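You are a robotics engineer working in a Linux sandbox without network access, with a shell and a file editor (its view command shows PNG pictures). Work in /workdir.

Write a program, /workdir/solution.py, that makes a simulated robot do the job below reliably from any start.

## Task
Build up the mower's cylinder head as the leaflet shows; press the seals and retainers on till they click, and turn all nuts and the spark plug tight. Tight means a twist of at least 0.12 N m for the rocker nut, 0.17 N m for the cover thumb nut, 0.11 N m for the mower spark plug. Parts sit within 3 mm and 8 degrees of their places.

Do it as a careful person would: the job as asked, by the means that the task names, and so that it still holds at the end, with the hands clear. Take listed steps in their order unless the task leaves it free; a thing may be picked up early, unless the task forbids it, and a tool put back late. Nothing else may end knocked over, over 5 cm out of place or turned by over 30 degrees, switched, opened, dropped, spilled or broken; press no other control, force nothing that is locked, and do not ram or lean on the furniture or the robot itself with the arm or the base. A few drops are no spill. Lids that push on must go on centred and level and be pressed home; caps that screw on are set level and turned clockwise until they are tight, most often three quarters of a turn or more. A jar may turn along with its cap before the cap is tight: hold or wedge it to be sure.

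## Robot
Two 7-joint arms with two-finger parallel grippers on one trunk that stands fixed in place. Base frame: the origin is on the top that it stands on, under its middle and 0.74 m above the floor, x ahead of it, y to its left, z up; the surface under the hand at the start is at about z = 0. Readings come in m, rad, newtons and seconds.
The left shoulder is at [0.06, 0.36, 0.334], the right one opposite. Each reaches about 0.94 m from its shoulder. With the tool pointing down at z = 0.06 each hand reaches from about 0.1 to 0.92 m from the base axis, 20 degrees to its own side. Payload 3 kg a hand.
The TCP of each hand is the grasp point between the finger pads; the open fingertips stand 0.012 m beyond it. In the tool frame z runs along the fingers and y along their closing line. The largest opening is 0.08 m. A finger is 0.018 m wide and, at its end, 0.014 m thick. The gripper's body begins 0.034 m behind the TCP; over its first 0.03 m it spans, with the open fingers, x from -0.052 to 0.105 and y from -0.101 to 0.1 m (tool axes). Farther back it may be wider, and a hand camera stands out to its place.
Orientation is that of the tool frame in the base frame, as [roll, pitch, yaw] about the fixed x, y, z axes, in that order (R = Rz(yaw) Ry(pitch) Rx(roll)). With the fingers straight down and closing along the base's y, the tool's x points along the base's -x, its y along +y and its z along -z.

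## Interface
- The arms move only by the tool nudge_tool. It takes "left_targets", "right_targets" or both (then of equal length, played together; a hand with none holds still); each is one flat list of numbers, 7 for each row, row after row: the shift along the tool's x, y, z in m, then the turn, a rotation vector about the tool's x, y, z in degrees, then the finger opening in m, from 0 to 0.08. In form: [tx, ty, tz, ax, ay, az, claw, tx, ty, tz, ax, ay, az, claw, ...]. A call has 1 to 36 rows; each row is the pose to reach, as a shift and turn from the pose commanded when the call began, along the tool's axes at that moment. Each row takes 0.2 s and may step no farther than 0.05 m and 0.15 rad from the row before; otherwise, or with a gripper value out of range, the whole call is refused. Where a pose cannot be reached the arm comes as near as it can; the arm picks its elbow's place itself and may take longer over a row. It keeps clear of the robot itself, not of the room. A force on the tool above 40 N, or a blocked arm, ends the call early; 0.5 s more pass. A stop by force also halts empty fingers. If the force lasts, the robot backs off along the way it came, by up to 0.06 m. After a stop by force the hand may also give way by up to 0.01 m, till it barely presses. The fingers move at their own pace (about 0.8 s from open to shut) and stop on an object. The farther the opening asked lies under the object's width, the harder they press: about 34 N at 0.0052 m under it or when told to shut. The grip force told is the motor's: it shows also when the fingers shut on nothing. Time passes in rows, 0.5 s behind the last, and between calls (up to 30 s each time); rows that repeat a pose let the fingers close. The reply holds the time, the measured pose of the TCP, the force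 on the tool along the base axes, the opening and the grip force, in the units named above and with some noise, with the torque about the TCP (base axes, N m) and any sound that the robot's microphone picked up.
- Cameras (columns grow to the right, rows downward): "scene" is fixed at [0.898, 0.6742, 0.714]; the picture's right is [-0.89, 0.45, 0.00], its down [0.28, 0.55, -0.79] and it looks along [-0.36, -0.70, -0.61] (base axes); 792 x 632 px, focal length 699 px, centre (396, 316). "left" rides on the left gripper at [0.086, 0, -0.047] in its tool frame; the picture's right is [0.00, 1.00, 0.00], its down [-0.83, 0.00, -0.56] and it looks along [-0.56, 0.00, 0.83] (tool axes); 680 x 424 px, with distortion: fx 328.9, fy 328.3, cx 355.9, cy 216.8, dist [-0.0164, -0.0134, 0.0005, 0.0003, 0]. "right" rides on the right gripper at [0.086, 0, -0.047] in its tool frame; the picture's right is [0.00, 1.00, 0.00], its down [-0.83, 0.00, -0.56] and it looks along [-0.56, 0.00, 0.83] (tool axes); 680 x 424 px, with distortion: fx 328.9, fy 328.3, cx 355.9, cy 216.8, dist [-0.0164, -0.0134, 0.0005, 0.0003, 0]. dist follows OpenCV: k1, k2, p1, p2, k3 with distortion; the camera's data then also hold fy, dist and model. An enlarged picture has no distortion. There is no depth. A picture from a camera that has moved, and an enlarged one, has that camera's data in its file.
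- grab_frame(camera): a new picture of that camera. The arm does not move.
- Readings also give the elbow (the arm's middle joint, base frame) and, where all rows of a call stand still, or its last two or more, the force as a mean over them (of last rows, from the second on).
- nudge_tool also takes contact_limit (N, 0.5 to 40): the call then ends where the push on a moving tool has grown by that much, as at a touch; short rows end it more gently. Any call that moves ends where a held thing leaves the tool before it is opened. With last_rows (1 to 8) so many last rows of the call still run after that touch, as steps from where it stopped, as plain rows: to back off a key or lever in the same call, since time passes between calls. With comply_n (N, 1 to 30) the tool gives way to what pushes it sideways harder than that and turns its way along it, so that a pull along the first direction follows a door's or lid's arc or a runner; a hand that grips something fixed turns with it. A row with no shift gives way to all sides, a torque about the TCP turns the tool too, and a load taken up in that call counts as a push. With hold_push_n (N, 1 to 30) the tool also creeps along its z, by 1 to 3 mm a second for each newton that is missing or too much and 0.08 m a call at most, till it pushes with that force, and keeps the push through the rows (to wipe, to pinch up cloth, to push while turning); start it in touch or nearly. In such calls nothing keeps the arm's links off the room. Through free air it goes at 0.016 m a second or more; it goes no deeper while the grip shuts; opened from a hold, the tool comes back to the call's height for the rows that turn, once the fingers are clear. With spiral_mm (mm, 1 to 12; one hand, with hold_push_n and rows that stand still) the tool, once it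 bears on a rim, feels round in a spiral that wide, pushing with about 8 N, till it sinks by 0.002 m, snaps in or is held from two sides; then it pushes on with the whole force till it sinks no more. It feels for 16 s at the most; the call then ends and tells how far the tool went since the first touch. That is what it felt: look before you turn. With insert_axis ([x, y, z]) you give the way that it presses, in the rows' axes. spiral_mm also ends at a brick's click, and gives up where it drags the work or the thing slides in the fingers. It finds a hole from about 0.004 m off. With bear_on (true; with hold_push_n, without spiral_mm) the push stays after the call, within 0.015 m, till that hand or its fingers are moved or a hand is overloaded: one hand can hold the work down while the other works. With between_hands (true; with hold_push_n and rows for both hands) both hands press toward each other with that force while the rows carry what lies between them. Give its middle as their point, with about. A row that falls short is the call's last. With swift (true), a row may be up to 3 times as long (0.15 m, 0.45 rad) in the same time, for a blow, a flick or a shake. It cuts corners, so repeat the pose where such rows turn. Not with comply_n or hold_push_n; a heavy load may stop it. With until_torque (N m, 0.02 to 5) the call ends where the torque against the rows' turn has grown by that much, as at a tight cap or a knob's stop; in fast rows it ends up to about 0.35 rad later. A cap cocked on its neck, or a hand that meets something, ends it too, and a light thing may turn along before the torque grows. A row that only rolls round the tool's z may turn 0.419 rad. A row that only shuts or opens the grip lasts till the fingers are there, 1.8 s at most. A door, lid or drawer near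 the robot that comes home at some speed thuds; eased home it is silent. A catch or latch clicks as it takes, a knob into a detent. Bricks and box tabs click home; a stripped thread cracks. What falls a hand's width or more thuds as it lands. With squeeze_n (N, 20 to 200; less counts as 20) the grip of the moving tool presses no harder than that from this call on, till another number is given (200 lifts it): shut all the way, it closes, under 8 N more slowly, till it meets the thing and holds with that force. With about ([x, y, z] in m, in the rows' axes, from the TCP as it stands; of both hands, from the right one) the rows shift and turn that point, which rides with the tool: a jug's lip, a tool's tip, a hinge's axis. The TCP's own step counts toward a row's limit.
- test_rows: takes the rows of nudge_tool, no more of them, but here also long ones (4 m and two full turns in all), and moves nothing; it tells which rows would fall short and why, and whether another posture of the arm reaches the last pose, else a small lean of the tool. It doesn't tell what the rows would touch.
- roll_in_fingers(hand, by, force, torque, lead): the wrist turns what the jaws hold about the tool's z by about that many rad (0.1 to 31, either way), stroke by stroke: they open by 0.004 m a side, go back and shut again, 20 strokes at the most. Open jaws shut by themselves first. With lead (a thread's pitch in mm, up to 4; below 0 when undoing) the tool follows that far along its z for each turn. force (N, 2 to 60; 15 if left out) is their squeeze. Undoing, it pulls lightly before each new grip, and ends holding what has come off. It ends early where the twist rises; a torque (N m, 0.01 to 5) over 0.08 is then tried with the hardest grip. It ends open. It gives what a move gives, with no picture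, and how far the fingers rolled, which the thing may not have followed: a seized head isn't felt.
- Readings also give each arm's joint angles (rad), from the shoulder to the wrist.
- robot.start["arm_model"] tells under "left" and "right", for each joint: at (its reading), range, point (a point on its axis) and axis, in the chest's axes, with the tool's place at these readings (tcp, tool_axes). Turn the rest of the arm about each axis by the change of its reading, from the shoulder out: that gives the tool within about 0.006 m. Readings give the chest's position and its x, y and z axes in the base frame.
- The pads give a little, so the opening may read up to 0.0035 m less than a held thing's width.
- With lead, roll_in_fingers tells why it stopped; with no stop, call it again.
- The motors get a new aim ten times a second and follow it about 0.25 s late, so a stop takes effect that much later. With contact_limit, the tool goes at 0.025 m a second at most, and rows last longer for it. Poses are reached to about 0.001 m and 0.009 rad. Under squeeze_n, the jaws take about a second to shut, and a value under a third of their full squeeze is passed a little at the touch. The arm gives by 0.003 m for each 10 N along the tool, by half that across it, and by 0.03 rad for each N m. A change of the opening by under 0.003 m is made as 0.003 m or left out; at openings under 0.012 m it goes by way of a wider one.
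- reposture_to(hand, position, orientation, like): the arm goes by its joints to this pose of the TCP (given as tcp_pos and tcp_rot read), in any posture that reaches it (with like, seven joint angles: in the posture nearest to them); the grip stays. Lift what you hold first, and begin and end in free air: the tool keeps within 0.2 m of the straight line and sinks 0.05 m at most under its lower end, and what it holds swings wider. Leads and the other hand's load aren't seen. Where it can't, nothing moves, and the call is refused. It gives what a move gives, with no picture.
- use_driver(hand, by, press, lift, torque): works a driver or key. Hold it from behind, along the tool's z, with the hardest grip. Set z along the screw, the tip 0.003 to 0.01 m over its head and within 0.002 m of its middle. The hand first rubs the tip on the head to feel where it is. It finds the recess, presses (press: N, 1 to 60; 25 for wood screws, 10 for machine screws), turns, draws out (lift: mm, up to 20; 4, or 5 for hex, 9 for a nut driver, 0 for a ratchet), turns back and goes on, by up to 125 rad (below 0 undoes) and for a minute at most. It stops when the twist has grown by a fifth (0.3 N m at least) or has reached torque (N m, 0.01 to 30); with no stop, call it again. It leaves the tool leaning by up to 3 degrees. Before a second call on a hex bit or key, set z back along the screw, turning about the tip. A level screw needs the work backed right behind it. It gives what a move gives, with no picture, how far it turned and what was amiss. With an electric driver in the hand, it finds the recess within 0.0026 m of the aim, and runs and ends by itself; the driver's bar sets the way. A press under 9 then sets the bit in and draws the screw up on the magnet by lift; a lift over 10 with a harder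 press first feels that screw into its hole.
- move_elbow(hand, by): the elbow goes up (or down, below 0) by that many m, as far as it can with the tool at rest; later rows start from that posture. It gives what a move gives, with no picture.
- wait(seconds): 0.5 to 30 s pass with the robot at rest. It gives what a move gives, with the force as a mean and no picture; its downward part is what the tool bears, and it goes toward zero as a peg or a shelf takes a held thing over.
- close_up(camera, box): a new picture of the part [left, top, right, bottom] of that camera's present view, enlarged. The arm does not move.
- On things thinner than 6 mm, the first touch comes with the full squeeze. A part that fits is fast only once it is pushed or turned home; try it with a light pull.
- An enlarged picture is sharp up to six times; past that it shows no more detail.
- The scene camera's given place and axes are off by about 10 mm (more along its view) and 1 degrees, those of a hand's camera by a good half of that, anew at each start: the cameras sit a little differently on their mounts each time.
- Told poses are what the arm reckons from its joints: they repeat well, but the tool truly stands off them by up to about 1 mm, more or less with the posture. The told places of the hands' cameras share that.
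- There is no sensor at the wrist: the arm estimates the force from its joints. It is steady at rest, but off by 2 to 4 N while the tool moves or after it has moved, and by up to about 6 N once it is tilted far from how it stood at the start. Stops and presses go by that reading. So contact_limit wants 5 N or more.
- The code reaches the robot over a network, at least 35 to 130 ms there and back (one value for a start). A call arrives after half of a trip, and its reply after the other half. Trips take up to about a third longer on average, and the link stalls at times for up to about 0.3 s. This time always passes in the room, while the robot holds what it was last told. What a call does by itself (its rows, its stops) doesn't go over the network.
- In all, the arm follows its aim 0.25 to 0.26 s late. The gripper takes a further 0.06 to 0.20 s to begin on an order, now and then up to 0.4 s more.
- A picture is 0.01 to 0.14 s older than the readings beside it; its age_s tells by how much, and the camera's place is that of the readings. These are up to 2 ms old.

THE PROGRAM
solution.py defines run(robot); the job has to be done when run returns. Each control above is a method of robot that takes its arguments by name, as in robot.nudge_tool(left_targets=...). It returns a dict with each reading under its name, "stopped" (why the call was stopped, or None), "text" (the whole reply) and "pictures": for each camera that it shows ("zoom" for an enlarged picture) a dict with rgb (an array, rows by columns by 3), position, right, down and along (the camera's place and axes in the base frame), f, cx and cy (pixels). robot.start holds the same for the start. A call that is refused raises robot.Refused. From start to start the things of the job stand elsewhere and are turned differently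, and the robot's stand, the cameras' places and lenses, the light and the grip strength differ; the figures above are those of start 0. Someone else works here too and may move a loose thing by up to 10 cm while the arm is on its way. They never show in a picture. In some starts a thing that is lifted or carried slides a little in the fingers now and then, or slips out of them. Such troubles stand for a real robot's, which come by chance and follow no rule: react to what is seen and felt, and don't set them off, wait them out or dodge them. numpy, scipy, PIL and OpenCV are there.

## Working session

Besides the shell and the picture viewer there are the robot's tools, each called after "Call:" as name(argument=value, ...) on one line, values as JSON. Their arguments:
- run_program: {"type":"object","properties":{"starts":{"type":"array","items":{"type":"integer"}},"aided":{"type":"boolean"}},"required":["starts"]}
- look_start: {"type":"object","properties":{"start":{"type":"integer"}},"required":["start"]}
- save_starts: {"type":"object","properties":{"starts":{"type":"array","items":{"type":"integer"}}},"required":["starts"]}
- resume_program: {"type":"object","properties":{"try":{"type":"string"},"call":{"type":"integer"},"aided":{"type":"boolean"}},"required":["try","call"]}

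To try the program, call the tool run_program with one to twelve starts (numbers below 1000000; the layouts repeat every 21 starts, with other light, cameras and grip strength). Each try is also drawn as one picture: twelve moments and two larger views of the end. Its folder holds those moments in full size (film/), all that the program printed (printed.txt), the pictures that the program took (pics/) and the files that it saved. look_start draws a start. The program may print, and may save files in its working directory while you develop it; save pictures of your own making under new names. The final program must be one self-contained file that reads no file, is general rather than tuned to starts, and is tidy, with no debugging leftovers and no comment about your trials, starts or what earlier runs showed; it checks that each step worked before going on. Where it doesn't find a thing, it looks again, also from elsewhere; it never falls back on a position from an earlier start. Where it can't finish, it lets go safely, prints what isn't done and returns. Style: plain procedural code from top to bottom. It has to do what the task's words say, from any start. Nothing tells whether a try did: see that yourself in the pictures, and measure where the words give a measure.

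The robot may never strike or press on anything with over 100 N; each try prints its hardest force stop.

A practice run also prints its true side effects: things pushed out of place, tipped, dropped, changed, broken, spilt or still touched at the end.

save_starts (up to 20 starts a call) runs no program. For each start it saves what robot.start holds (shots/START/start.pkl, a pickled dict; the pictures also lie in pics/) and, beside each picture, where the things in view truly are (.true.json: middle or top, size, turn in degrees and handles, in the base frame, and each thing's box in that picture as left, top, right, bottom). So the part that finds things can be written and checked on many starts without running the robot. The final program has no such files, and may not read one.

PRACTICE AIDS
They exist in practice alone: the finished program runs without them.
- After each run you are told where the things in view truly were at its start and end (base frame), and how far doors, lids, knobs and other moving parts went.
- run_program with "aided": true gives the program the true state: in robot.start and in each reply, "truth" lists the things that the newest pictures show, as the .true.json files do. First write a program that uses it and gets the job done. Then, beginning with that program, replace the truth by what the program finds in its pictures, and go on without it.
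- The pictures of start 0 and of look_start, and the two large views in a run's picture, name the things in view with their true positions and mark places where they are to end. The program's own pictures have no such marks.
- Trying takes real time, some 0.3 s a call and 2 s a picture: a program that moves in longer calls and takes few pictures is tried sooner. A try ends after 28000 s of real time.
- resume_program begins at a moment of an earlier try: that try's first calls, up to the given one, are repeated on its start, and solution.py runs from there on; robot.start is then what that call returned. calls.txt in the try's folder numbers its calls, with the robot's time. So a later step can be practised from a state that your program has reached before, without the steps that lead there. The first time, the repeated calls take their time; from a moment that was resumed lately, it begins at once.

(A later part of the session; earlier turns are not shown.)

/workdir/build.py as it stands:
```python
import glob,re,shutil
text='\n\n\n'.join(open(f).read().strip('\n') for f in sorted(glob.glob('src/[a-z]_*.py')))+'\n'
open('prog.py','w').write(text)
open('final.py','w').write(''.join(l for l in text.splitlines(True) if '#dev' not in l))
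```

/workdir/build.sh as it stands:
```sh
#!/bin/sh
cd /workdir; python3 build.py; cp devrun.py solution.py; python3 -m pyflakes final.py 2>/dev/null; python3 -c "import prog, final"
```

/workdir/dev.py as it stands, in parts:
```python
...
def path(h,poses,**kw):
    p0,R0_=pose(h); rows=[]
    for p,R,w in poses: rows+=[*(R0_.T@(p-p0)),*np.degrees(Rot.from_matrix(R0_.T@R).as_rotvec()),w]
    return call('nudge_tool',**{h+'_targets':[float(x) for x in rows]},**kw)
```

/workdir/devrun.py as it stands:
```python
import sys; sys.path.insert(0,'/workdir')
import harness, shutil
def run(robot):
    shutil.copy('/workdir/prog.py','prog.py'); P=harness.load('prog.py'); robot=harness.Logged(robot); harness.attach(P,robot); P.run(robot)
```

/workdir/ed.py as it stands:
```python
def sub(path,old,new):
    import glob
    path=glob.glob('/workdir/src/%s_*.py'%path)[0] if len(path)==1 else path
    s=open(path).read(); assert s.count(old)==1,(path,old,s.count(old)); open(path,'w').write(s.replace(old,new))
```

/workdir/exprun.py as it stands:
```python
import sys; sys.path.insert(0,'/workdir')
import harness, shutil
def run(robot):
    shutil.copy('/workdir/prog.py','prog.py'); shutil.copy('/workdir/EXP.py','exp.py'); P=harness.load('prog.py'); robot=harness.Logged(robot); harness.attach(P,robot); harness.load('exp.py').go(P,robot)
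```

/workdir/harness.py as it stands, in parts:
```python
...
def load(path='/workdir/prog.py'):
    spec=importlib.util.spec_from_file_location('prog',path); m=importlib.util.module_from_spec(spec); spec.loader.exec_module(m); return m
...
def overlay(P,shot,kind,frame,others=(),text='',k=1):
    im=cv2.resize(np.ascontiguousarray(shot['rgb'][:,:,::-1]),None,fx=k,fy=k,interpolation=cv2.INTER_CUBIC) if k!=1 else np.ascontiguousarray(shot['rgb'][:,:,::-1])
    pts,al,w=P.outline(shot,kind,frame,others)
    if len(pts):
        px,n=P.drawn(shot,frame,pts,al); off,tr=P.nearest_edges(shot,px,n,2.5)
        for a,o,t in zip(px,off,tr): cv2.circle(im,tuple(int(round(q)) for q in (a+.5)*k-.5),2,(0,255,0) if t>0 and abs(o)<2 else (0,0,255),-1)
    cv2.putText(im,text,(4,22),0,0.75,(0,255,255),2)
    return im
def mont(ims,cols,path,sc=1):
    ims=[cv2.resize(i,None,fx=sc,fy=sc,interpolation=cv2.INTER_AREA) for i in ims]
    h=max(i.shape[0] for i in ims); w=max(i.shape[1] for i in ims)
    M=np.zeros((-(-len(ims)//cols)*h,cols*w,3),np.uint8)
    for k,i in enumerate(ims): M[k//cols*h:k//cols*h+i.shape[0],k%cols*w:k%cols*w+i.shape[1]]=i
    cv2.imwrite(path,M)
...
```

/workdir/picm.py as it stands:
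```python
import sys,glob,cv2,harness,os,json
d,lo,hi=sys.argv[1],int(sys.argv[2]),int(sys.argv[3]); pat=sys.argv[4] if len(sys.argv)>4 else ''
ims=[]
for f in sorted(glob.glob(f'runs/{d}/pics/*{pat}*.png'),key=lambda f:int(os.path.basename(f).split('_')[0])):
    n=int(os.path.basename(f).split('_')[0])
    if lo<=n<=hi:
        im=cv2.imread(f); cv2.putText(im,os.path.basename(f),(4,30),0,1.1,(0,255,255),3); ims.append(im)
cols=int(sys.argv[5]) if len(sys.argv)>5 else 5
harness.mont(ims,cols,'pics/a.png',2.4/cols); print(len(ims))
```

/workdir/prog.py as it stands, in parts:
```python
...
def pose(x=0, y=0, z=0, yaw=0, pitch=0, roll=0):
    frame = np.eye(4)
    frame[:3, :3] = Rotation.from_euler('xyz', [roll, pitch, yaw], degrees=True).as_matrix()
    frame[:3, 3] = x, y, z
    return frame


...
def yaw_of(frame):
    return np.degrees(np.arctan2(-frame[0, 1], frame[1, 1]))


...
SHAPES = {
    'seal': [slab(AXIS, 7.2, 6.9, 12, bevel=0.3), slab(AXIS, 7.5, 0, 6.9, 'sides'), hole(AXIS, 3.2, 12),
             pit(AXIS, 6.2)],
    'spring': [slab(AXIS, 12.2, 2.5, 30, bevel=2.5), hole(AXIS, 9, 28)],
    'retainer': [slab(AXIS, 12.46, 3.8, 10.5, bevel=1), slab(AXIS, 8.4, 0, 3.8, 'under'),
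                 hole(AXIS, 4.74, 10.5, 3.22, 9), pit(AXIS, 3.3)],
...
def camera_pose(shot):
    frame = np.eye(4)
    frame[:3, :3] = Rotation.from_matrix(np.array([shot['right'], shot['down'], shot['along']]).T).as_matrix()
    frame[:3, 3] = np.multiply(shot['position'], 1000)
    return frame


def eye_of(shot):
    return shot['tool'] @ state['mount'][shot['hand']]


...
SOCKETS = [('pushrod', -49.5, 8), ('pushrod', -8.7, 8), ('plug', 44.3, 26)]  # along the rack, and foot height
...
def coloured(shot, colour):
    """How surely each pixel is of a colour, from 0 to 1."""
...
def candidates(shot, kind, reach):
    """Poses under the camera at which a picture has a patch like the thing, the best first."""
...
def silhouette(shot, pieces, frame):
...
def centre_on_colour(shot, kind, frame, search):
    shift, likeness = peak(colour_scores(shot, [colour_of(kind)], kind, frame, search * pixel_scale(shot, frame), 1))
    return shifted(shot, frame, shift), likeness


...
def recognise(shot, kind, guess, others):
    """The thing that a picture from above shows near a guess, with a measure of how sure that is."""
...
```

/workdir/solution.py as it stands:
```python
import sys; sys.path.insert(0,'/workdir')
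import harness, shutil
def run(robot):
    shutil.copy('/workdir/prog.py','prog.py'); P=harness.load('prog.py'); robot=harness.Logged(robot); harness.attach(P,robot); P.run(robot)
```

```bash
cd /workdir; cat runs/025_start13/pics/029_right.json; cat > t22.py <<'E'
import harness,glob,json,cv2,numpy as np,os,sys
from numpy.linalg import inv
P=harness.load(); S=P.state; P.note=P.seen=lambda *a:0
S.update(head={},table_tint={},mount={'left':np.eye(4),'right':np.eye(4)},sockets=set(P.SOCKETS))
for d in sys.argv[1:]:
  for f in sorted(glob.glob(f'runs/{d}/pics/*_left.png')+glob.glob(f'runs/{d}/pics/*_right.png')):
    if '000_' in f: continue
    j=json.load(open(f[:-3]+'json')); h='left' if 'left' in f else 'right'
    s=dict(j,rgb=cv2.imread(f)[:,:,::-1],hand=h,wide=True,opening=80); 
    m=P.pose(86,0,-47)@np.array([[0,-.83,-.56,0],[1,0,0,0],[0,-.56,.83,0],[0,0,0,1]]); m[:3,:3]=P.Rotation.from_matrix(m[:3,:3]).as_matrix(); S['mount'][h]=m
    s['tool']=P.camera_pose(s)@inv(m); s['smooth']=cv2.GaussianBlur(s['rgb'].astype(np.float32),(0,0),1.)
    if 'dist' in s: s['dist']=np.array(s['dist'])
    for g in P.candidates(s,'rack',.62*P.eye_of(s)[2,3]):
        t=P.recognise(s,'rack',g,[])
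        if t['sure']>.33:
            plug=P.pose(0,*P.SOCKETS[-1][1:])
            print(d,os.path.basename(f),round(t['sure'],2),(t['pose']@plug)[:2,3].round(),[round(float(np.sum((1-P.coloured(s,'warm'))*P.silhouette(s,P.SHAPES['plug'][:1],r@plug)))) for r in (t['pose'],t['pose']@P.pose(yaw=180))])
E
python3 t22.py 025_start13 025_start12 2>&1 | tail -60
```

```text
{"position": [0.3742, -0.3454, 0.43], "right": [0.0003, 1.0, 0.0045], "down": [0.9941, -0.0007, 0.1092], "along": [0.1092, 0.0044, -0.9941], "f": 328.9, "cx": 355.9, "cy": 216.8, "fy": 328.3, "dist": [-0.0164, -0.0134, 0.0005, 0.0003, 0], "model": "radial", "age_s": 0.085}025_start13 658_left.png 0.45 [346. 247.] [192, 70]
025_start13 660_left.png 0.69 [394. 344.] [447, 3]
025_start13 662_left.png 0.5 [391. 335.] [305, 0]
025_start13 664_left.png 0.68 [394. 344.] [447, 2]
025_start13 673_left.png 0.47 [393. 349.] [274, 107]
025_start13 675_left.png 0.47 [391. 349.] [303, 137]
025_start13 677_left.png 0.67 [394. 344.] [442, 2]
025_start13 686_left.png 0.67 [395. 345.] [252, 4]
025_start13 688_left.png 0.6 [391. 347.] [313, 11]
025_start13 691_left.png 0.51 [346. 246.] [207, 54]
025_start13 693_left.png 0.67 [395. 344.] [421, 1]
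025_start13 695_left.png 0.53 [346. 247.] [163, 80]
025_start13 697_left.png 0.7 [395. 344.] [431, 3]
025_start13 699_left.png 0.47 [346. 246.] [217, 54]
025_start13 701_left.png 0.69 [394. 344.] [440, 5]
025_start13 703_left.png 0.44 [346. 246.] [200, 67]
025_start13 705_left.png 0.68 [394. 344.] [438, 8]
025_start13 707_left.png 0.38 [346. 245.] [233, 31]
025_start13 709_left.png 0.68 [395. 344.] [442, 3]
025_start13 718_left.png 0.65 [395. 345.] [250, 0]
025_start13 720_left.png 0.59 [391. 346.] [310, 2]
025_start13 722_left.png 0.48 [345. 247.] [178, 72]
025_start13 724_left.png 0.7 [395. 343.] [426, 3]
025_start13 726_left.png 0.45 [345. 246.] [225, 39]
025_start13 728_left.png 0.68 [394. 344.] [446, 5]
025_start13 730_left.png 0.5 [345. 244.] [272, 25]
025_start13 732_left.png 0.64 [394. 344.] [439, 3]
025_start13 741_left.png 0.66 [395. 345.] [245, 0]
025_start13 743_left.png 0.57 [391. 347.] [324, 4]
025_start13 745_left.png 0.52 [392. 336.] [343, 0]
025_start13 747_left.png 0.67 [394. 344.] [448, 3]
025_start13 749_left.png 0.51 [345. 246.] [227, 45]
025_start13 751_left.png 0.69 [394. 344.] [447, 2]
025_start13 753_left.png 0.45 [391. 334.] [260, 1]
025_start13 755_left.png 0.66 [395. 344.] [428, 3]
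025_start13 757_left.png 0.48 [346. 246.] [207, 54]
025_start13 759_left.png 0.65 [394. 344.] [441, 7]
025_start13 762_left.png 0.5 [389. 333.] [252, 9]
025_start13 764_left.png 0.68 [394. 344.] [453, 3]
025_start13 766_left.png 0.54 [390. 333.] [249, 6]
025_start13 768_left.png 0.68 [394. 344.] [435, 3]
025_start13 770_left.png 0.45 [346. 244.] [253, 35]
025_start13 772_left.png 0.67 [394. 344.] [445, 6]
025_start13 774_left.png 0.44 [345. 245.] [252, 23]
025_start13 776_left.png 0.69 [395. 344.] [437, 6]
025_start13 778_left.png 0.56 [392. 336.] [332, 1]
025_start13 780_left.png 0.7 [394. 344.] [447, 4]
025_start13 789_left.png 0.66 [395. 345.] [255, 2]
025_start13 791_left.png 0.62 [391. 347.] [307, 6]
025_start13 793_left.png 0.43 [347. 247.] [179, 70]
025_start12 003_left.png 0.59 [368. 337.] [279, 51]
025_start12 057_left.png 0.79 [370. 341.] [329, 40]
025_start12 059_left.png 0.7 [372. 338.] [366, 0]
025_start12 138_left.png 0.59 [370. 338.] [680, 17]
025_start12 214_left.png 0.52 [369. 338.] [656, 181]
025_start12 269_left.png 0.8 [370. 342.] [619, 13]
025_start12 290_left.png 0.81 [369. 341.] [620, 52]
025_start12 350_left.png 0.65 [372. 340.] [683, 0]
025_start12 456_right.png 0.38 [ 447. -324.] [21, 0]
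025_start12 613_left.png 0.83 [372. 343.] [601, 0]
```

```bash
cd /workdir; python3 picm.py 025_start13 697 703 left 2
```

```text
4
```

View /workdir/pics/a.png

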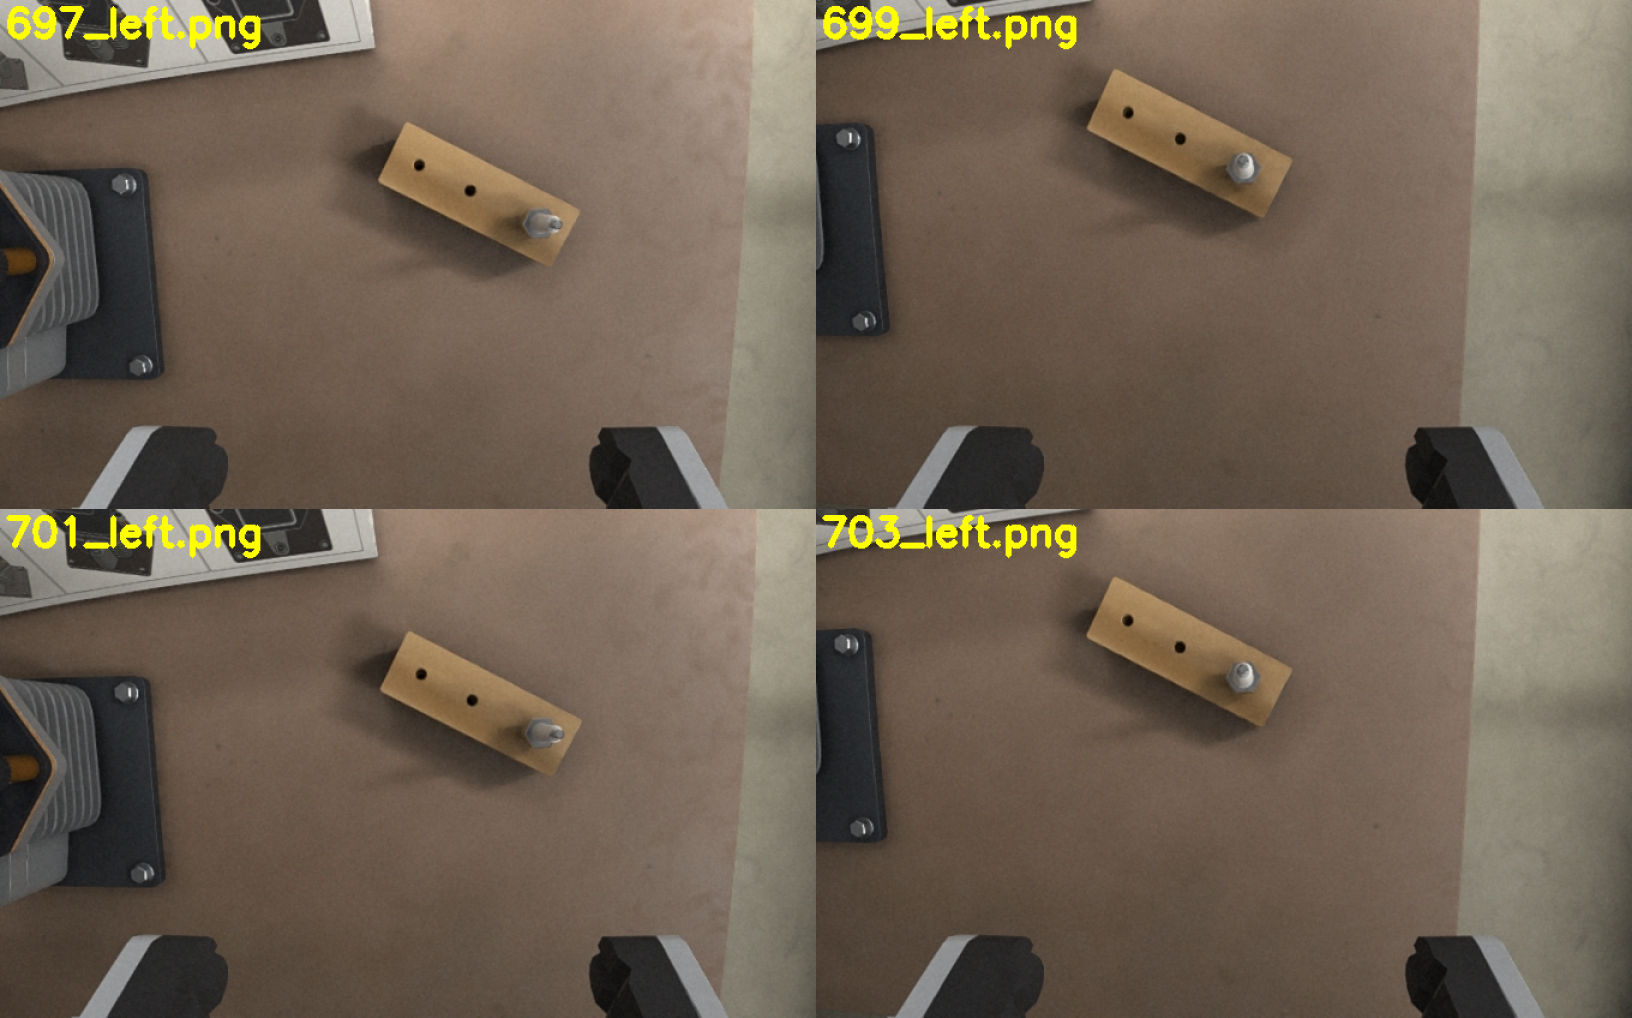

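```bash
cd /workdir; python3 - <<'E'
s=open('t22.py').read()
s=s.replace("    if '000_' in f: continue","    if not any(k in f for k in ('697_','699_','745_')): continue")
s=s.replace("            print(d,","            print(g[:2,3],P.yaw_of(g),t['pose'][:2,3],P.yaw_of(t['pose'])); IM+=[harness.overlay(P,s,'rack',t['pose']),cv2.cvtColor((P.coloured(s,'warm')*255).astype(np.uint8),8),harness.overlay(P,s,'rack',g)]\n            print(d,")
s=s.replace("for d in sys","IM=[]\nfor d in sys")+"harness.mont(IM,3,'pics/a.png',.85)\n"
open('t22b.py','w').write(s)
E
python3 t22b.py 025_start13
```

```text
[373.11 300.51] -29.999999999999996 [374.74884778 304.38906891] -26.6917544561691
025_start13 697_left.png 0.7 [395. 344.] [431, 3]
[357.592 273.992] -29.999999999999996 [365.21725329 285.64548907] 153.94556822021374
025_start13 699_left.png 0.47 [346. 246.] [217, 54]
[361.424 278.524] -29.999999999999996 [371.79271328 296.6930758 ] -26.956432388608796
025_start13 745_left.png 0.52 [392. 336.] [343, 0]
```

View /workdir/pics/a.png

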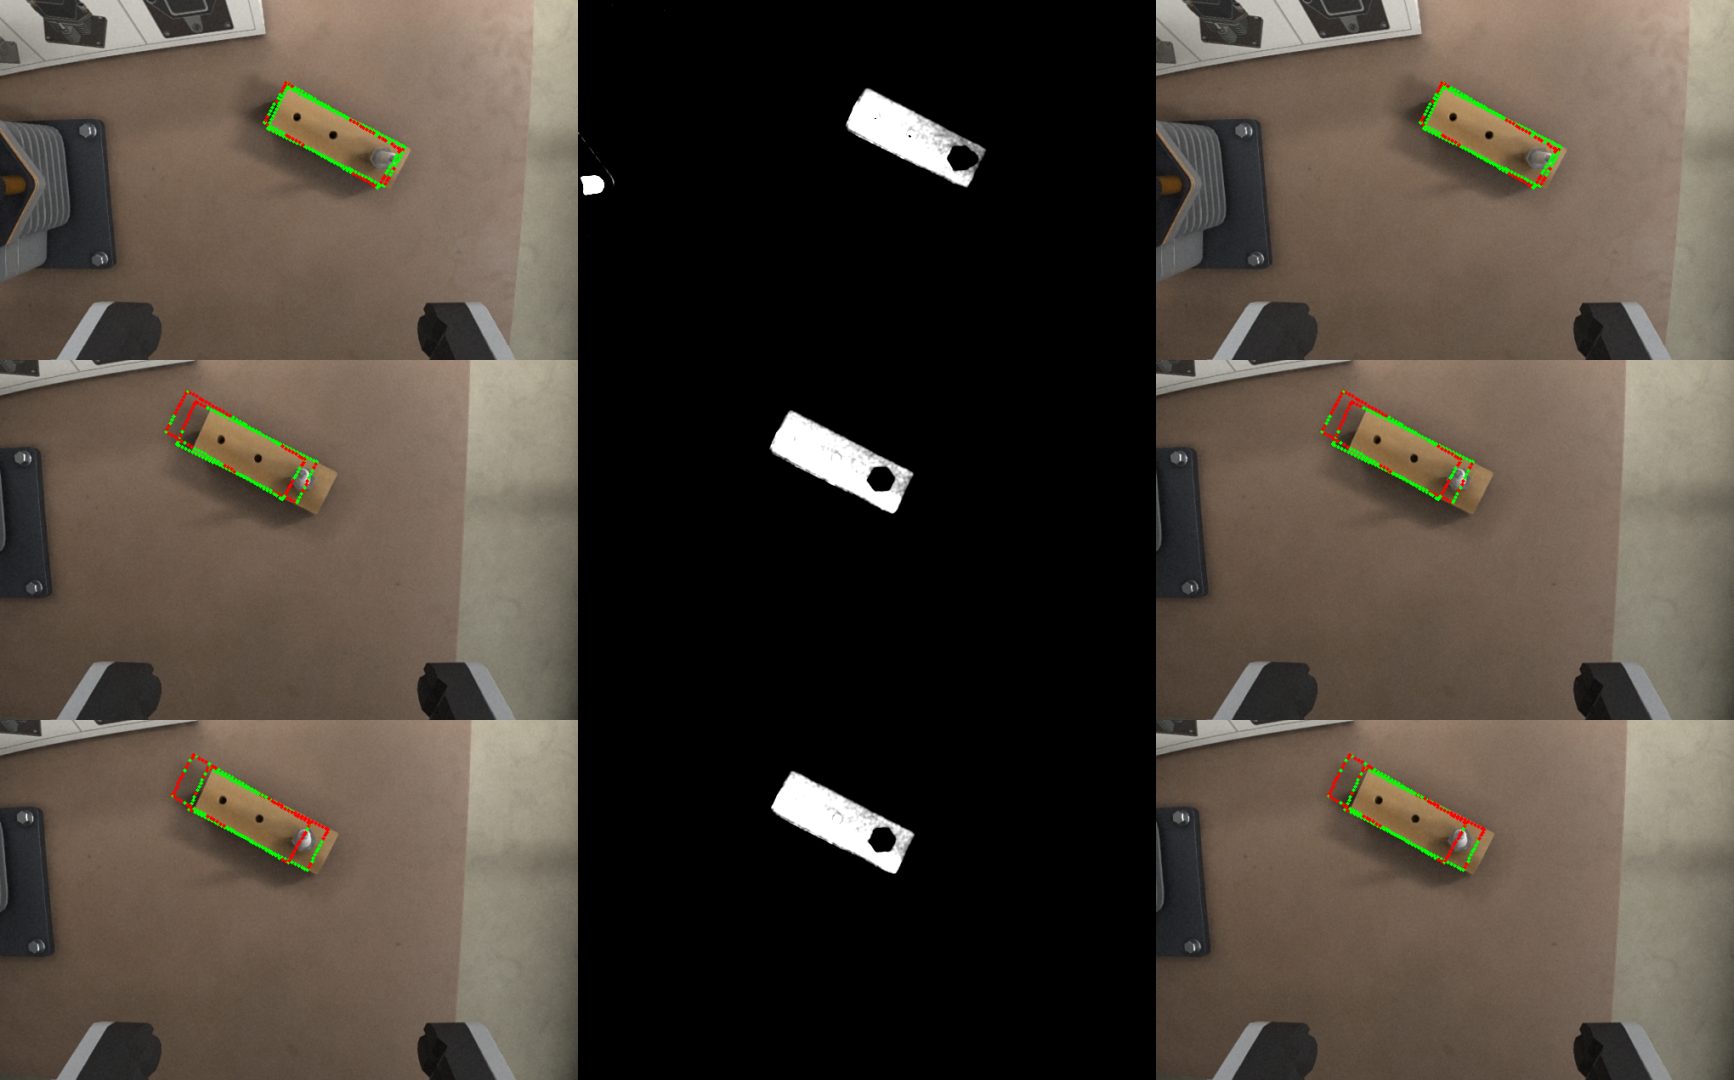

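```bash
cd /workdir; python3 - <<'E'
from ed import sub
sub('d','''    frame, likeness = max((centre_on_colour(shot, kind, guess @ pose(yaw=turn), 18) for turn in turns),''','''    search = max(18, np.abs(SHAPES[kind][0]['points']).max() / 2)
    frame, likeness = max((centre_on_colour(shot, kind, guess @ pose(yaw=turn), search) for turn in turns),''')
E
./build.sh; ls runs | tail -22 | tr '\n' ' '; python3 t22.py 025_start13 025_start11 025_start10 2>&1 | awk '{printf "%s %s %s %s %s %s %s| ", substr($1,10),substr($2,1,5),$3,$4,$5,$6,$7} END{print ""}'
```

```text
020_start2 020_start5 020_start9 021_start1 021_start22 021_start43 021_start64 022_start1 022_start43 023_start15 023_start2 023_start5 023_start9 024_start3 024_start4 024_start6 024_start8 025_start10 025_start11 025_start12 025_start13 026_start0 13 057_l 0.63 [396. 346.] [257, 31]| 13 059_l 0.52 [391. 347.] [316, 34]| 13 201_l 0.42 [391. 348.] [523, 68]| 13 280_l 0.66 [397. 350.] [582, 6]| 13 280_l 0.36 [404. 365.] [381, 52]| 13 298_l 0.66 [394. 345.] [444, 65]| 13 356_l 0.66 [394. 349.] [585, 1]| 13 405_l 0.65 [392. 344.] [538, 1]| 13 601_l 0.67 [394. 344.] [448, 5]| 13 603_l 0.69 [396. 347.] [557, 1]| 13 603_l 0.45 [400. 355.] [333, 2]| 13 605_l 0.68 [395. 344.] [434, 5]| 13 607_l 0.72 [397. 347.] [550, 0]| 13 607_l 0.44 [401. 356.] [307, 0]| 13 609_l 0.7 [395. 344.] [439, 1]| 13 611_l 0.72 [396. 348.] [562, 0]| 13 611_l 0.42 [401. 356.] [305, 2]| 13 613_l 0.68 [394. 344.] [441, 6]| 13 615_l 0.71 [396. 348.] [563, 0]| 13 615_l 0.43 [401. 357.] [305, 0]| 13 617_l 0.69 [395. 344.] [446, 5]| 13 626_l 0.65 [395. 345.] [265, 0]| 13 628_l 0.59 [391. 346.] [320, 12]| 13 631_l 0.67 [396. 348.] [558, 1]| 13 631_l 0.44 [402. 359.] [281, 2]| 13 633_l 0.7 [395. 344.] [449, 2]| 13 635_l 0.72 [396. 348.] [563, 2]| 13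 635_l 0.43 [401. 357.] [298, 1]| 13 637_l 0.7 [394. 344.] [450, 2]| 13 639_l 0.7 [396. 348.] [566, 2]| 13 639_l 0.43 [401. 357.] [320, 0]| 13 641_l 0.69 [394. 345.] [448, 4]| 13 643_l 0.68 [396. 348.] [564, 1]| 13 643_l 0.42 [402. 357.] [281, 0]| 13 645_l 0.68 [394. 344.] [451, 3]| 13 651_r 0.35 [ 424. -358.] [0,| 13 654_l 0.66 [395. 345.] [261, 0]| 13 656_l 0.59 [391. 347.] [314, 6]| 13 658_l 0.7 [396. 348.] [564, 1]| 13 658_l 0.47 [400. 355.] [350, 0]| 13 660_l 0.69 [394. 344.] [447, 3]| 13 662_l 0.7 [396. 348.] [565, 0]| 13 662_l 0.39 [400. 357.] [313, 1]| 13 664_l 0.68 [394. 344.] [447, 2]| 13 670_r 0.33 [ 421. -363.] [62,| 13 673_l 0.47 [393. 349.] [274, 107]| 13 675_l 0.47 [391. 349.] [303, 137]| 13 677_l 0.67 [394. 344.] [453, 2]| 13 686_l 0.67 [395. 345.] [252, 4]| 13 688_l 0.6 [391. 347.] [313, 11]| 13 691_l 0.72 [396. 347.] [563, 2]| 13 691_l 0.41 [401. 354.] [352, 2]| 13 693_l 0.67 [395. 344.] [421, 1]| 13 695_l 0.7 [397. 347.] [549, 0]| 13 695_l 0.43 [401. 356.] [319, 0]| 13 697_l 0.7 [395. 344.] [431, 3]| 13 699_l 0.66 [396. 348.] [561, 1]| 13 699_l 0.47 [399. 354.] [368, 1]| 13 701_l 0.69 [394. 344.] [440, 5]| 13 703_l 0.7 [396. 348.] [556, 1]| 13 703_l 0.43 [400. 356.] [310, 2]| 13 705_l 0.68 [394. 344.] [438, 8]| 13 707_l 0.66 [396. 348.] [556, 1]| 13 707_l 0.42 [400. 356.] [330, 0]| 13 709_l 0.68 [395. 344.] [442, 3]| 13 718_l 0.65 [395. 345.] [250, 0]| 13 720_l 0.59 [391. 346.] [310, 2]| 13 722_l 0.72 [396. 348.] [565, 0]| 13 722_l 0.5 [399. 353.] [402, 0]| 13 724_l 0.7 [395. 343.] [426, 3]| 13 726_l 0.72 [397. 348.] [553, 2]| 13 726_l 0.41 [402. 356.] [299, 0]| 13 728_l 0.68 [394. 344.] [446, 5]| 13 730_l 0.72 [397. 347.] [543, 1]| 13 730_l 0.42 [402. 356.] [302, 2]| 13 732_l 0.64 [394. 344.] [439, 3]| 13 741_l 0.66 [395. 345.] [245, 0]| 13 743_l 0.57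 [391. 347.] [324, 4]| 13 745_l 0.69 [397. 347.] [542, 0]| 13 745_l 0.44 [402. 359.] [250, 3]| 13 747_l 0.68 [394. 345.] [455, 3]| 13 749_l 0.67 [396. 348.] [561, 0]| 13 749_l 0.44 [400. 356.] [321, 0]| 13 751_l 0.69 [394. 344.] [447, 2]| 13 753_l 0.72 [397. 347.] [556, 1]| 13 753_l 0.45 [401. 357.] [292, 3]| 13 755_l 0.69 [395. 345.] [449, 3]| 13 757_l 0.71 [396. 347.] [575, 2]| 13 757_l 0.41 [401. 357.] [295, 0]| 13 759_l 0.65 [394. 344.] [441, 7]| 13 762_l 0.71 [396. 348.] [567, 2]| 13 762_l 0.47 [400. 356.] [307, 0]| 13 764_l 0.69 [394. 344.] [447, 3]| 13 766_l 0.72 [396. 347.] [553, 1]| 13 766_l 0.45 [400. 356.] [329, 1]| 13 768_l 0.68 [394. 345.] [451, 3]| 13 770_l 0.7 [397. 347.] [547, 4]| 13 770_l 0.46 [400. 356.] [321, 3]| 13 772_l 0.67 [394. 344.] [445, 6]| 13 774_l 0.71 [397. 347.] [550, 1]| 13 774_l 0.46 [400. 356.] [312, 1]| 13 776_l 0.69 [395. 344.] [437, 6]| 13 778_l 0.71 [396. 348.] [571, 1]| 13 778_l 0.43 [401. 358.] [278, 0]| 13 780_l 0.7 [394. 344.] [447, 4]| 13 789_l 0.66 [395. 345.] [255, 2]| 13 791_l 0.62 [391. 347.] [307, 6]| 13 793_l 0.71 [397. 347.] [563, 1]| 13 793_l 0.42 [401. 356.] [310, 1]| 11 003_l 0.61 [341. 323.] [266, 10]| 11 057_l 0.82 [340. 325.] [336, 21]| 11 059_l 0.76 [342. 325.] [265, 11]| 11 099_l 0.73 [341. 324.] [178, 57]| 11 137_l 0.75 [342. 325.] [664, 73]| 11 178_l 0.76 [340. 324.] [630, 32]| 11 263_l 0.86 [341. 325.] [657, 13]| 11 283_l 0.85 [341. 325.] [650, 57]| 11 304_l 0.84 [341. 326.] [629, 0]| 11 592_l 0.88 [341. 326.] [612, 0]| 10 057_l 0.72 [277. 417.] [335, 13]| 10 133_l 0.72 [277. 417.] [339, 7]| 10 189_l 0.72 [277. 417.] [330, 5]| 10 201_l 0.69 [276. 417.] [333, 8]| 10 280_l 0.71 [277. 417.] [332, 16]| 10 291_l 0.67 [275. 417.] [346, 18]| 10 302_l 0.55 [276. 418.] [365, 3]| 10 312_l 0.73 [277. 417.] [334, 15]| 10 323_l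 0.64 [276. 417.] [342, 11]| 10 334_l 0.54 [276. 417.] [375, 16]| 
```

```bash
cd /workdir; ./build.sh; sed 's/EXP/exp4/' exprun.py > solution.py
```

```text
(no output)
```

Call:
run_program(starts=[14,16,17,19], aided=true)

```text
start 14: the program ran to its end; ended at 1012 s after 595 calls; force stops 0; side effects: none; picture: runs/027_start14/film.png
truly, at the start (base frame, m): valve spring middle [0.567, 0.215, 0.015], turned 110.0 degrees; pushrod middle [0.335, 0.296, 0.055], turned 95.0 degrees; rocker arm middle [0.562, 0.309, 0.01], turned 80.0 degrees; valve spring middle [0.535, 0.152, 0.015], turned 104.0 degrees; pushrod middle [0.331, 0.338, 0.055], turned 95.0 degrees; rocker arm middle [0.607, 0.426, 0.01], turned 78.0 degrees; guide plate middle [0.576, 0.027, 0.01], turned 70.0 degrees; cork gasket middle [0.423, -0.271, 0.018], turned 103.0 degrees; rocker cover middle [0.598, -0.275, 0.049], turned 101.0 degrees; stem seal middle [0.573, 0.112, 0.006], turned 80.0 degrees; spring retainer middle [0.621, 0.162, 0.005], turned 70.0 degrees; rocker nut middle [0.507, 0.353, 0.008], turned 68.0 degrees; cover thumb nut middle [0.5, -0.137, 0.016], turned 91.0 degrees; stem seal middle [0.613, 0.237, 0.006], turned 65.0 degrees; spring retainer middle [0.398, 0.161, 0.005], turned 113.0 degrees; rocker nut middle [0.424, 0.439, 0.008], turned 58.0 degrees
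truly, at the end (base frame, m): valve spring middle [0.605, 0.189, 0.015], turned -96.0 degrees; pushrod middle [0.334, 0.296, 0.055], turned 95.0 degrees; rocker arm middle [0.562, 0.309, 0.01], turned 80.0 degrees; valve spring middle [0.535, 0.152, 0.015], turned 104.0 degrees; pushrod middle [0.417, 0.371, 0.003], turned -132.0 degrees; rocker arm middle [0.579, 0.39, 0.01], turned 82.0 degrees; guide plate middle [0.604, 0.04, 0.01], turned 107.0 degrees; cork gasket middle [0.423, -0.271, 0.018], turned 103.0 degrees; rocker cover middle [0.605, -0.335, 0.049], turned 101.0 degrees; stem seal middle [0.429, 0.24, 0.006], turned -26.0 degrees; spring retainer middle [0.579, 0.115, 0.005], turned -96.0 degrees; rocker nut middle [0.507, 0.353, 0.008], turned 68.0 degrees; cover thumb nut middle [0.605, -0.135, 0.016], turned 45.0 degrees; stem seal middle [0.613, 0.237, 0.006], turned 65.0 degrees; spring retainer middle [0.398, 0.161, 0.005], turned 113.0 degrees; rocker nut middle [0.43, 0.49, 0.008], turned 176.0 degrees

start 16: the program ran to its end; ended at 998 s after 566 calls; force stops 0; side effects: none; picture: runs/027_start16/film.png
truly, at the start (base frame, m): valve spring middle [0.567, 0.095, 0.015], turned 98.0 degrees; pushrod middle [0.397, 0.154, 0.055], turned 85.0 degrees; rocker arm middle [0.623, 0.222, 0.01], turned 68.0 degrees; valve spring middle [0.556, 0.151, 0.015], turned 93.0 degrees; pushrod middle [0.401, 0.196, 0.055], turned 85.0 degrees; rocker arm middle [0.482, 0.357, 0.01], turned 133.0 degrees; guide plate middle [0.651, -0.042, 0.01], turned 97.0 degrees; cork gasket middle [0.402, -0.275, 0.018], turned 110.0 degrees; rocker cover middle [0.605, -0.394, 0.049], turned 97.0 degrees; stem seal middle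 [0.635, 0.101, 0.006], turned 111.0 degrees; spring retainer middle [0.507, 0.082, 0.005], turned 108.0 degrees; rocker nut middle [0.522, 0.263, 0.008], turned 65.0 degrees; cover thumb nut middle [0.545, -0.149, 0.016], turned 58.0 degrees; stem seal middle [0.51, 0.188, 0.006], turned 57.0 degrees; spring retainer middle [0.468, 0.15, 0.005], turned 108.0 degrees; rocker nut middle [0.335, 0.185, 0.008], turned 127.0 degrees
truly, at the end (base frame, m): valve spring middle [0.581, 0.09, 0.015], turned 103.0 degrees; pushrod middle [0.398, 0.154, 0.055], turned 85.0 degrees; rocker arm middle [0.623, 0.222, 0.01], turned 68.0 degrees; valve spring middle [0.583, 0.127, 0.012], turned 14.0 degrees; pushrod middle [0.457, 0.06, 0.008], turned 30.0 degrees; rocker arm middle [0.455, 0.417, 0.01], turned 7.0 degrees; guide plate middle [0.605, -0.086, 0.01], turned 106.0 degrees; cork gasket middle [0.402, -0.275, 0.018], turned 110.0 degrees; rocker cover middle [0.605, -0.394, 0.049], turned 97.0 degrees; stem seal middle [0.635, 0.101, 0.006], turned 111.0 degrees; spring retainer middle [0.507, 0.082, 0.005], turned 108.0 degrees; rocker nut middle [0.587, 0.392, 0.008], turned -22.0 degrees; cover thumb nut middle [0.545, -0.149, 0.016], turned 58.0 degrees; stem seal middle [0.555, 0.29, 0.006], turned -113.0 degrees; spring retainer middle [0.48, 0.29, 0.005], turned -57.0 degrees; rocker nut middle [0.48, 0.19, 0.008], turned 126.0 degrees

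start 17: the program ran to its end; ended at 1187 s after 662 calls; force stops 1, the hardest at 40 N; side effects: none; picture: runs/027_start17/film.png
truly, at the start (base frame, m): valve spring middle [0.665, 0.038, 0.015], turned 76.0 degrees; pushrod middle [0.414, 0.164, 0.055], turned 115.0 degrees; rocker arm middle [0.549, 0.229, 0.01], turned 56.0 degrees; valve spring middle [0.546, 0.116, 0.015], turned 80.0 degrees; pushrod middle [0.397, 0.202, 0.055], turned 115.0 degrees; rocker arm middle [0.588, 0.335, 0.01], turned 97.0 degrees; guide plate middle [0.562, -0.018, 0.01], turned 95.0 degrees; cork gasket middle [0.317, -0.377, 0.018], turned 111.0 degrees; rocker cover middle [0.569, -0.419, 0.049], turned 89.0 degrees; stem seal middle [0.534, 0.158, 0.006], turned 77.0 degrees; spring retainer middle [0.513, 0.072, 0.005], turned 82.0 degrees; rocker nut middle [0.476, 0.214, 0.008], turned 93.0 degrees; cover thumb nut middle [0.552, -0.128, 0.016], turned 101.0 degrees; stem seal middle [0.655, 0.18, 0.006], turned 90.0 degrees; spring retainer middle [0.479, 0.143, 0.005], turned 87.0 degrees; rocker nut middle [0.572, 0.165, 0.008], turned 105.0 degrees
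truly, at the end (base frame, m): valve spring middle [0.665, 0.038, 0.015], turned 76.0 degrees; pushrod middle [0.41, 0.164, 0.055], turned 114.0 degrees; rocker arm middle [0.549, 0.229, 0.01], turned 56.0 degrees; valve spring middle [0.573, 0.068, 0.015], turned 167.0 degrees; pushrod middle [0.397, 0.2, 0.055], turned 123.0 degrees; rocker arm middle [0.555, 0.363, 0.01], turned 150.0 degrees; guide plate middle [0.53, -0.236, 0.01], turned 72.0 degrees; cork gasket middle [0.403, -0.535, 0.002], turned 155.0 degrees; rocker cover middle [0.569, -0.419, 0.049], turned 89.0 degrees; stem seal middle [0.534, 0.158, 0.006], turned 77.0 degrees; spring retainer middle [0.513, 0.072, 0.005], turned 82.0 degrees; rocker nut middle [0.476, 0.214, 0.008], turned 93.0 degrees; cover thumb nut middle [0.641, -0.215, 0.01], turned 82.0 degrees; stem seal middle [0.604, 0.189, 0.006], turned 80.0 degrees; spring retainer middle [0.48, 0.364, 0.005], turned -171.0 degrees; rocker nut middle [0.616, 0.277, 0.008], turned -162.0 degrees

start 19: the program ran to its end; ended at 1513 s after 814 calls; force stops 1, the hardest at 40 N; side effects: none; picture: runs/027_start19/film.png
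truly, at the start (base frame, m): valve spring middle [0.443, 0.062, 0.015], turned 118.0 degrees; pushrod middle [0.389, 0.133, 0.055], turned 81.0 degrees; rocker arm middle [0.584, 0.234, 0.01], turned 84.0 degrees; valve spring middle [0.567, 0.07, 0.015], turned 59.0 degrees; pushrod middle [0.396, 0.175, 0.055], turned 81.0 degrees; rocker arm middle [0.484, 0.356, 0.01], turned 126.0 degrees; guide plate middle [0.636, -0.005, 0.01], turned 90.0 degrees; cork gasket middle [0.399, -0.247, 0.018], turned 96.0 degrees; rocker cover middle [0.591, -0.368, 0.049], turned 86.0 degrees; stem seal middle [0.623, 0.057, 0.006], turned 91.0 degrees; spring retainer middle [0.482, 0.107, 0.005], turned 83.0 degrees; rocker nut middle [0.521, 0.255, 0.008], turned 100.0 degrees; cover thumb nut middle [0.506, -0.222, 0.016], turned 83.0 degrees; stem seal middle [0.59, 0.166, 0.006], turned 104.0 degrees; spring retainer middle [0.541, 0.159, 0.005], turned 72.0 degrees; rocker nut middle [0.541, 0.298, 0.008], turned 80.0 degrees
truly, at the end (base frame, m): valve spring middle [0.443, 0.062, 0.015], turned 118.0 degrees; pushrod middle [0.389, 0.136, 0.055], turned 81.0 degrees; rocker arm middle [0.584, 0.234, 0.01], turned 84.0 degrees; valve spring middle [0.606, 0.115, 0.015], turned 153.0 degrees; pushrod middle [0.395, 0.175, 0.055], turned -44.0 degrees; rocker arm middle [0.382, 0.39, 0.01], turned -114.0 degrees; guide plate middle [0.605, -0.035, 0.01], turned 45.0 degrees; cork gasket middle [0.406, -0.435, 0.002], turned 141.0 degrees; rocker cover middle [0.591, -0.368, 0.049], turned 86.0 degrees; stem seal middle [0.623, 0.057, 0.006], turned 91.0 degrees; spring retainer middle [0.482, 0.108, 0.005], turned 82.0 degrees; rocker nut middle [0.521, 0.255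, 0.008], turned 100.0 degrees; cover thumb nut middle [0.504, -0.234, 0.016], turned 83.0 degrees; stem seal middle [0.556, 0.115, 0.006], turned 118.0 degrees; spring retainer middle [0.605, 0.29, 0.005], turned -20.0 degrees; rocker nut middle [0.555, 0.34, 0.008], turned 37.0 degrees
```

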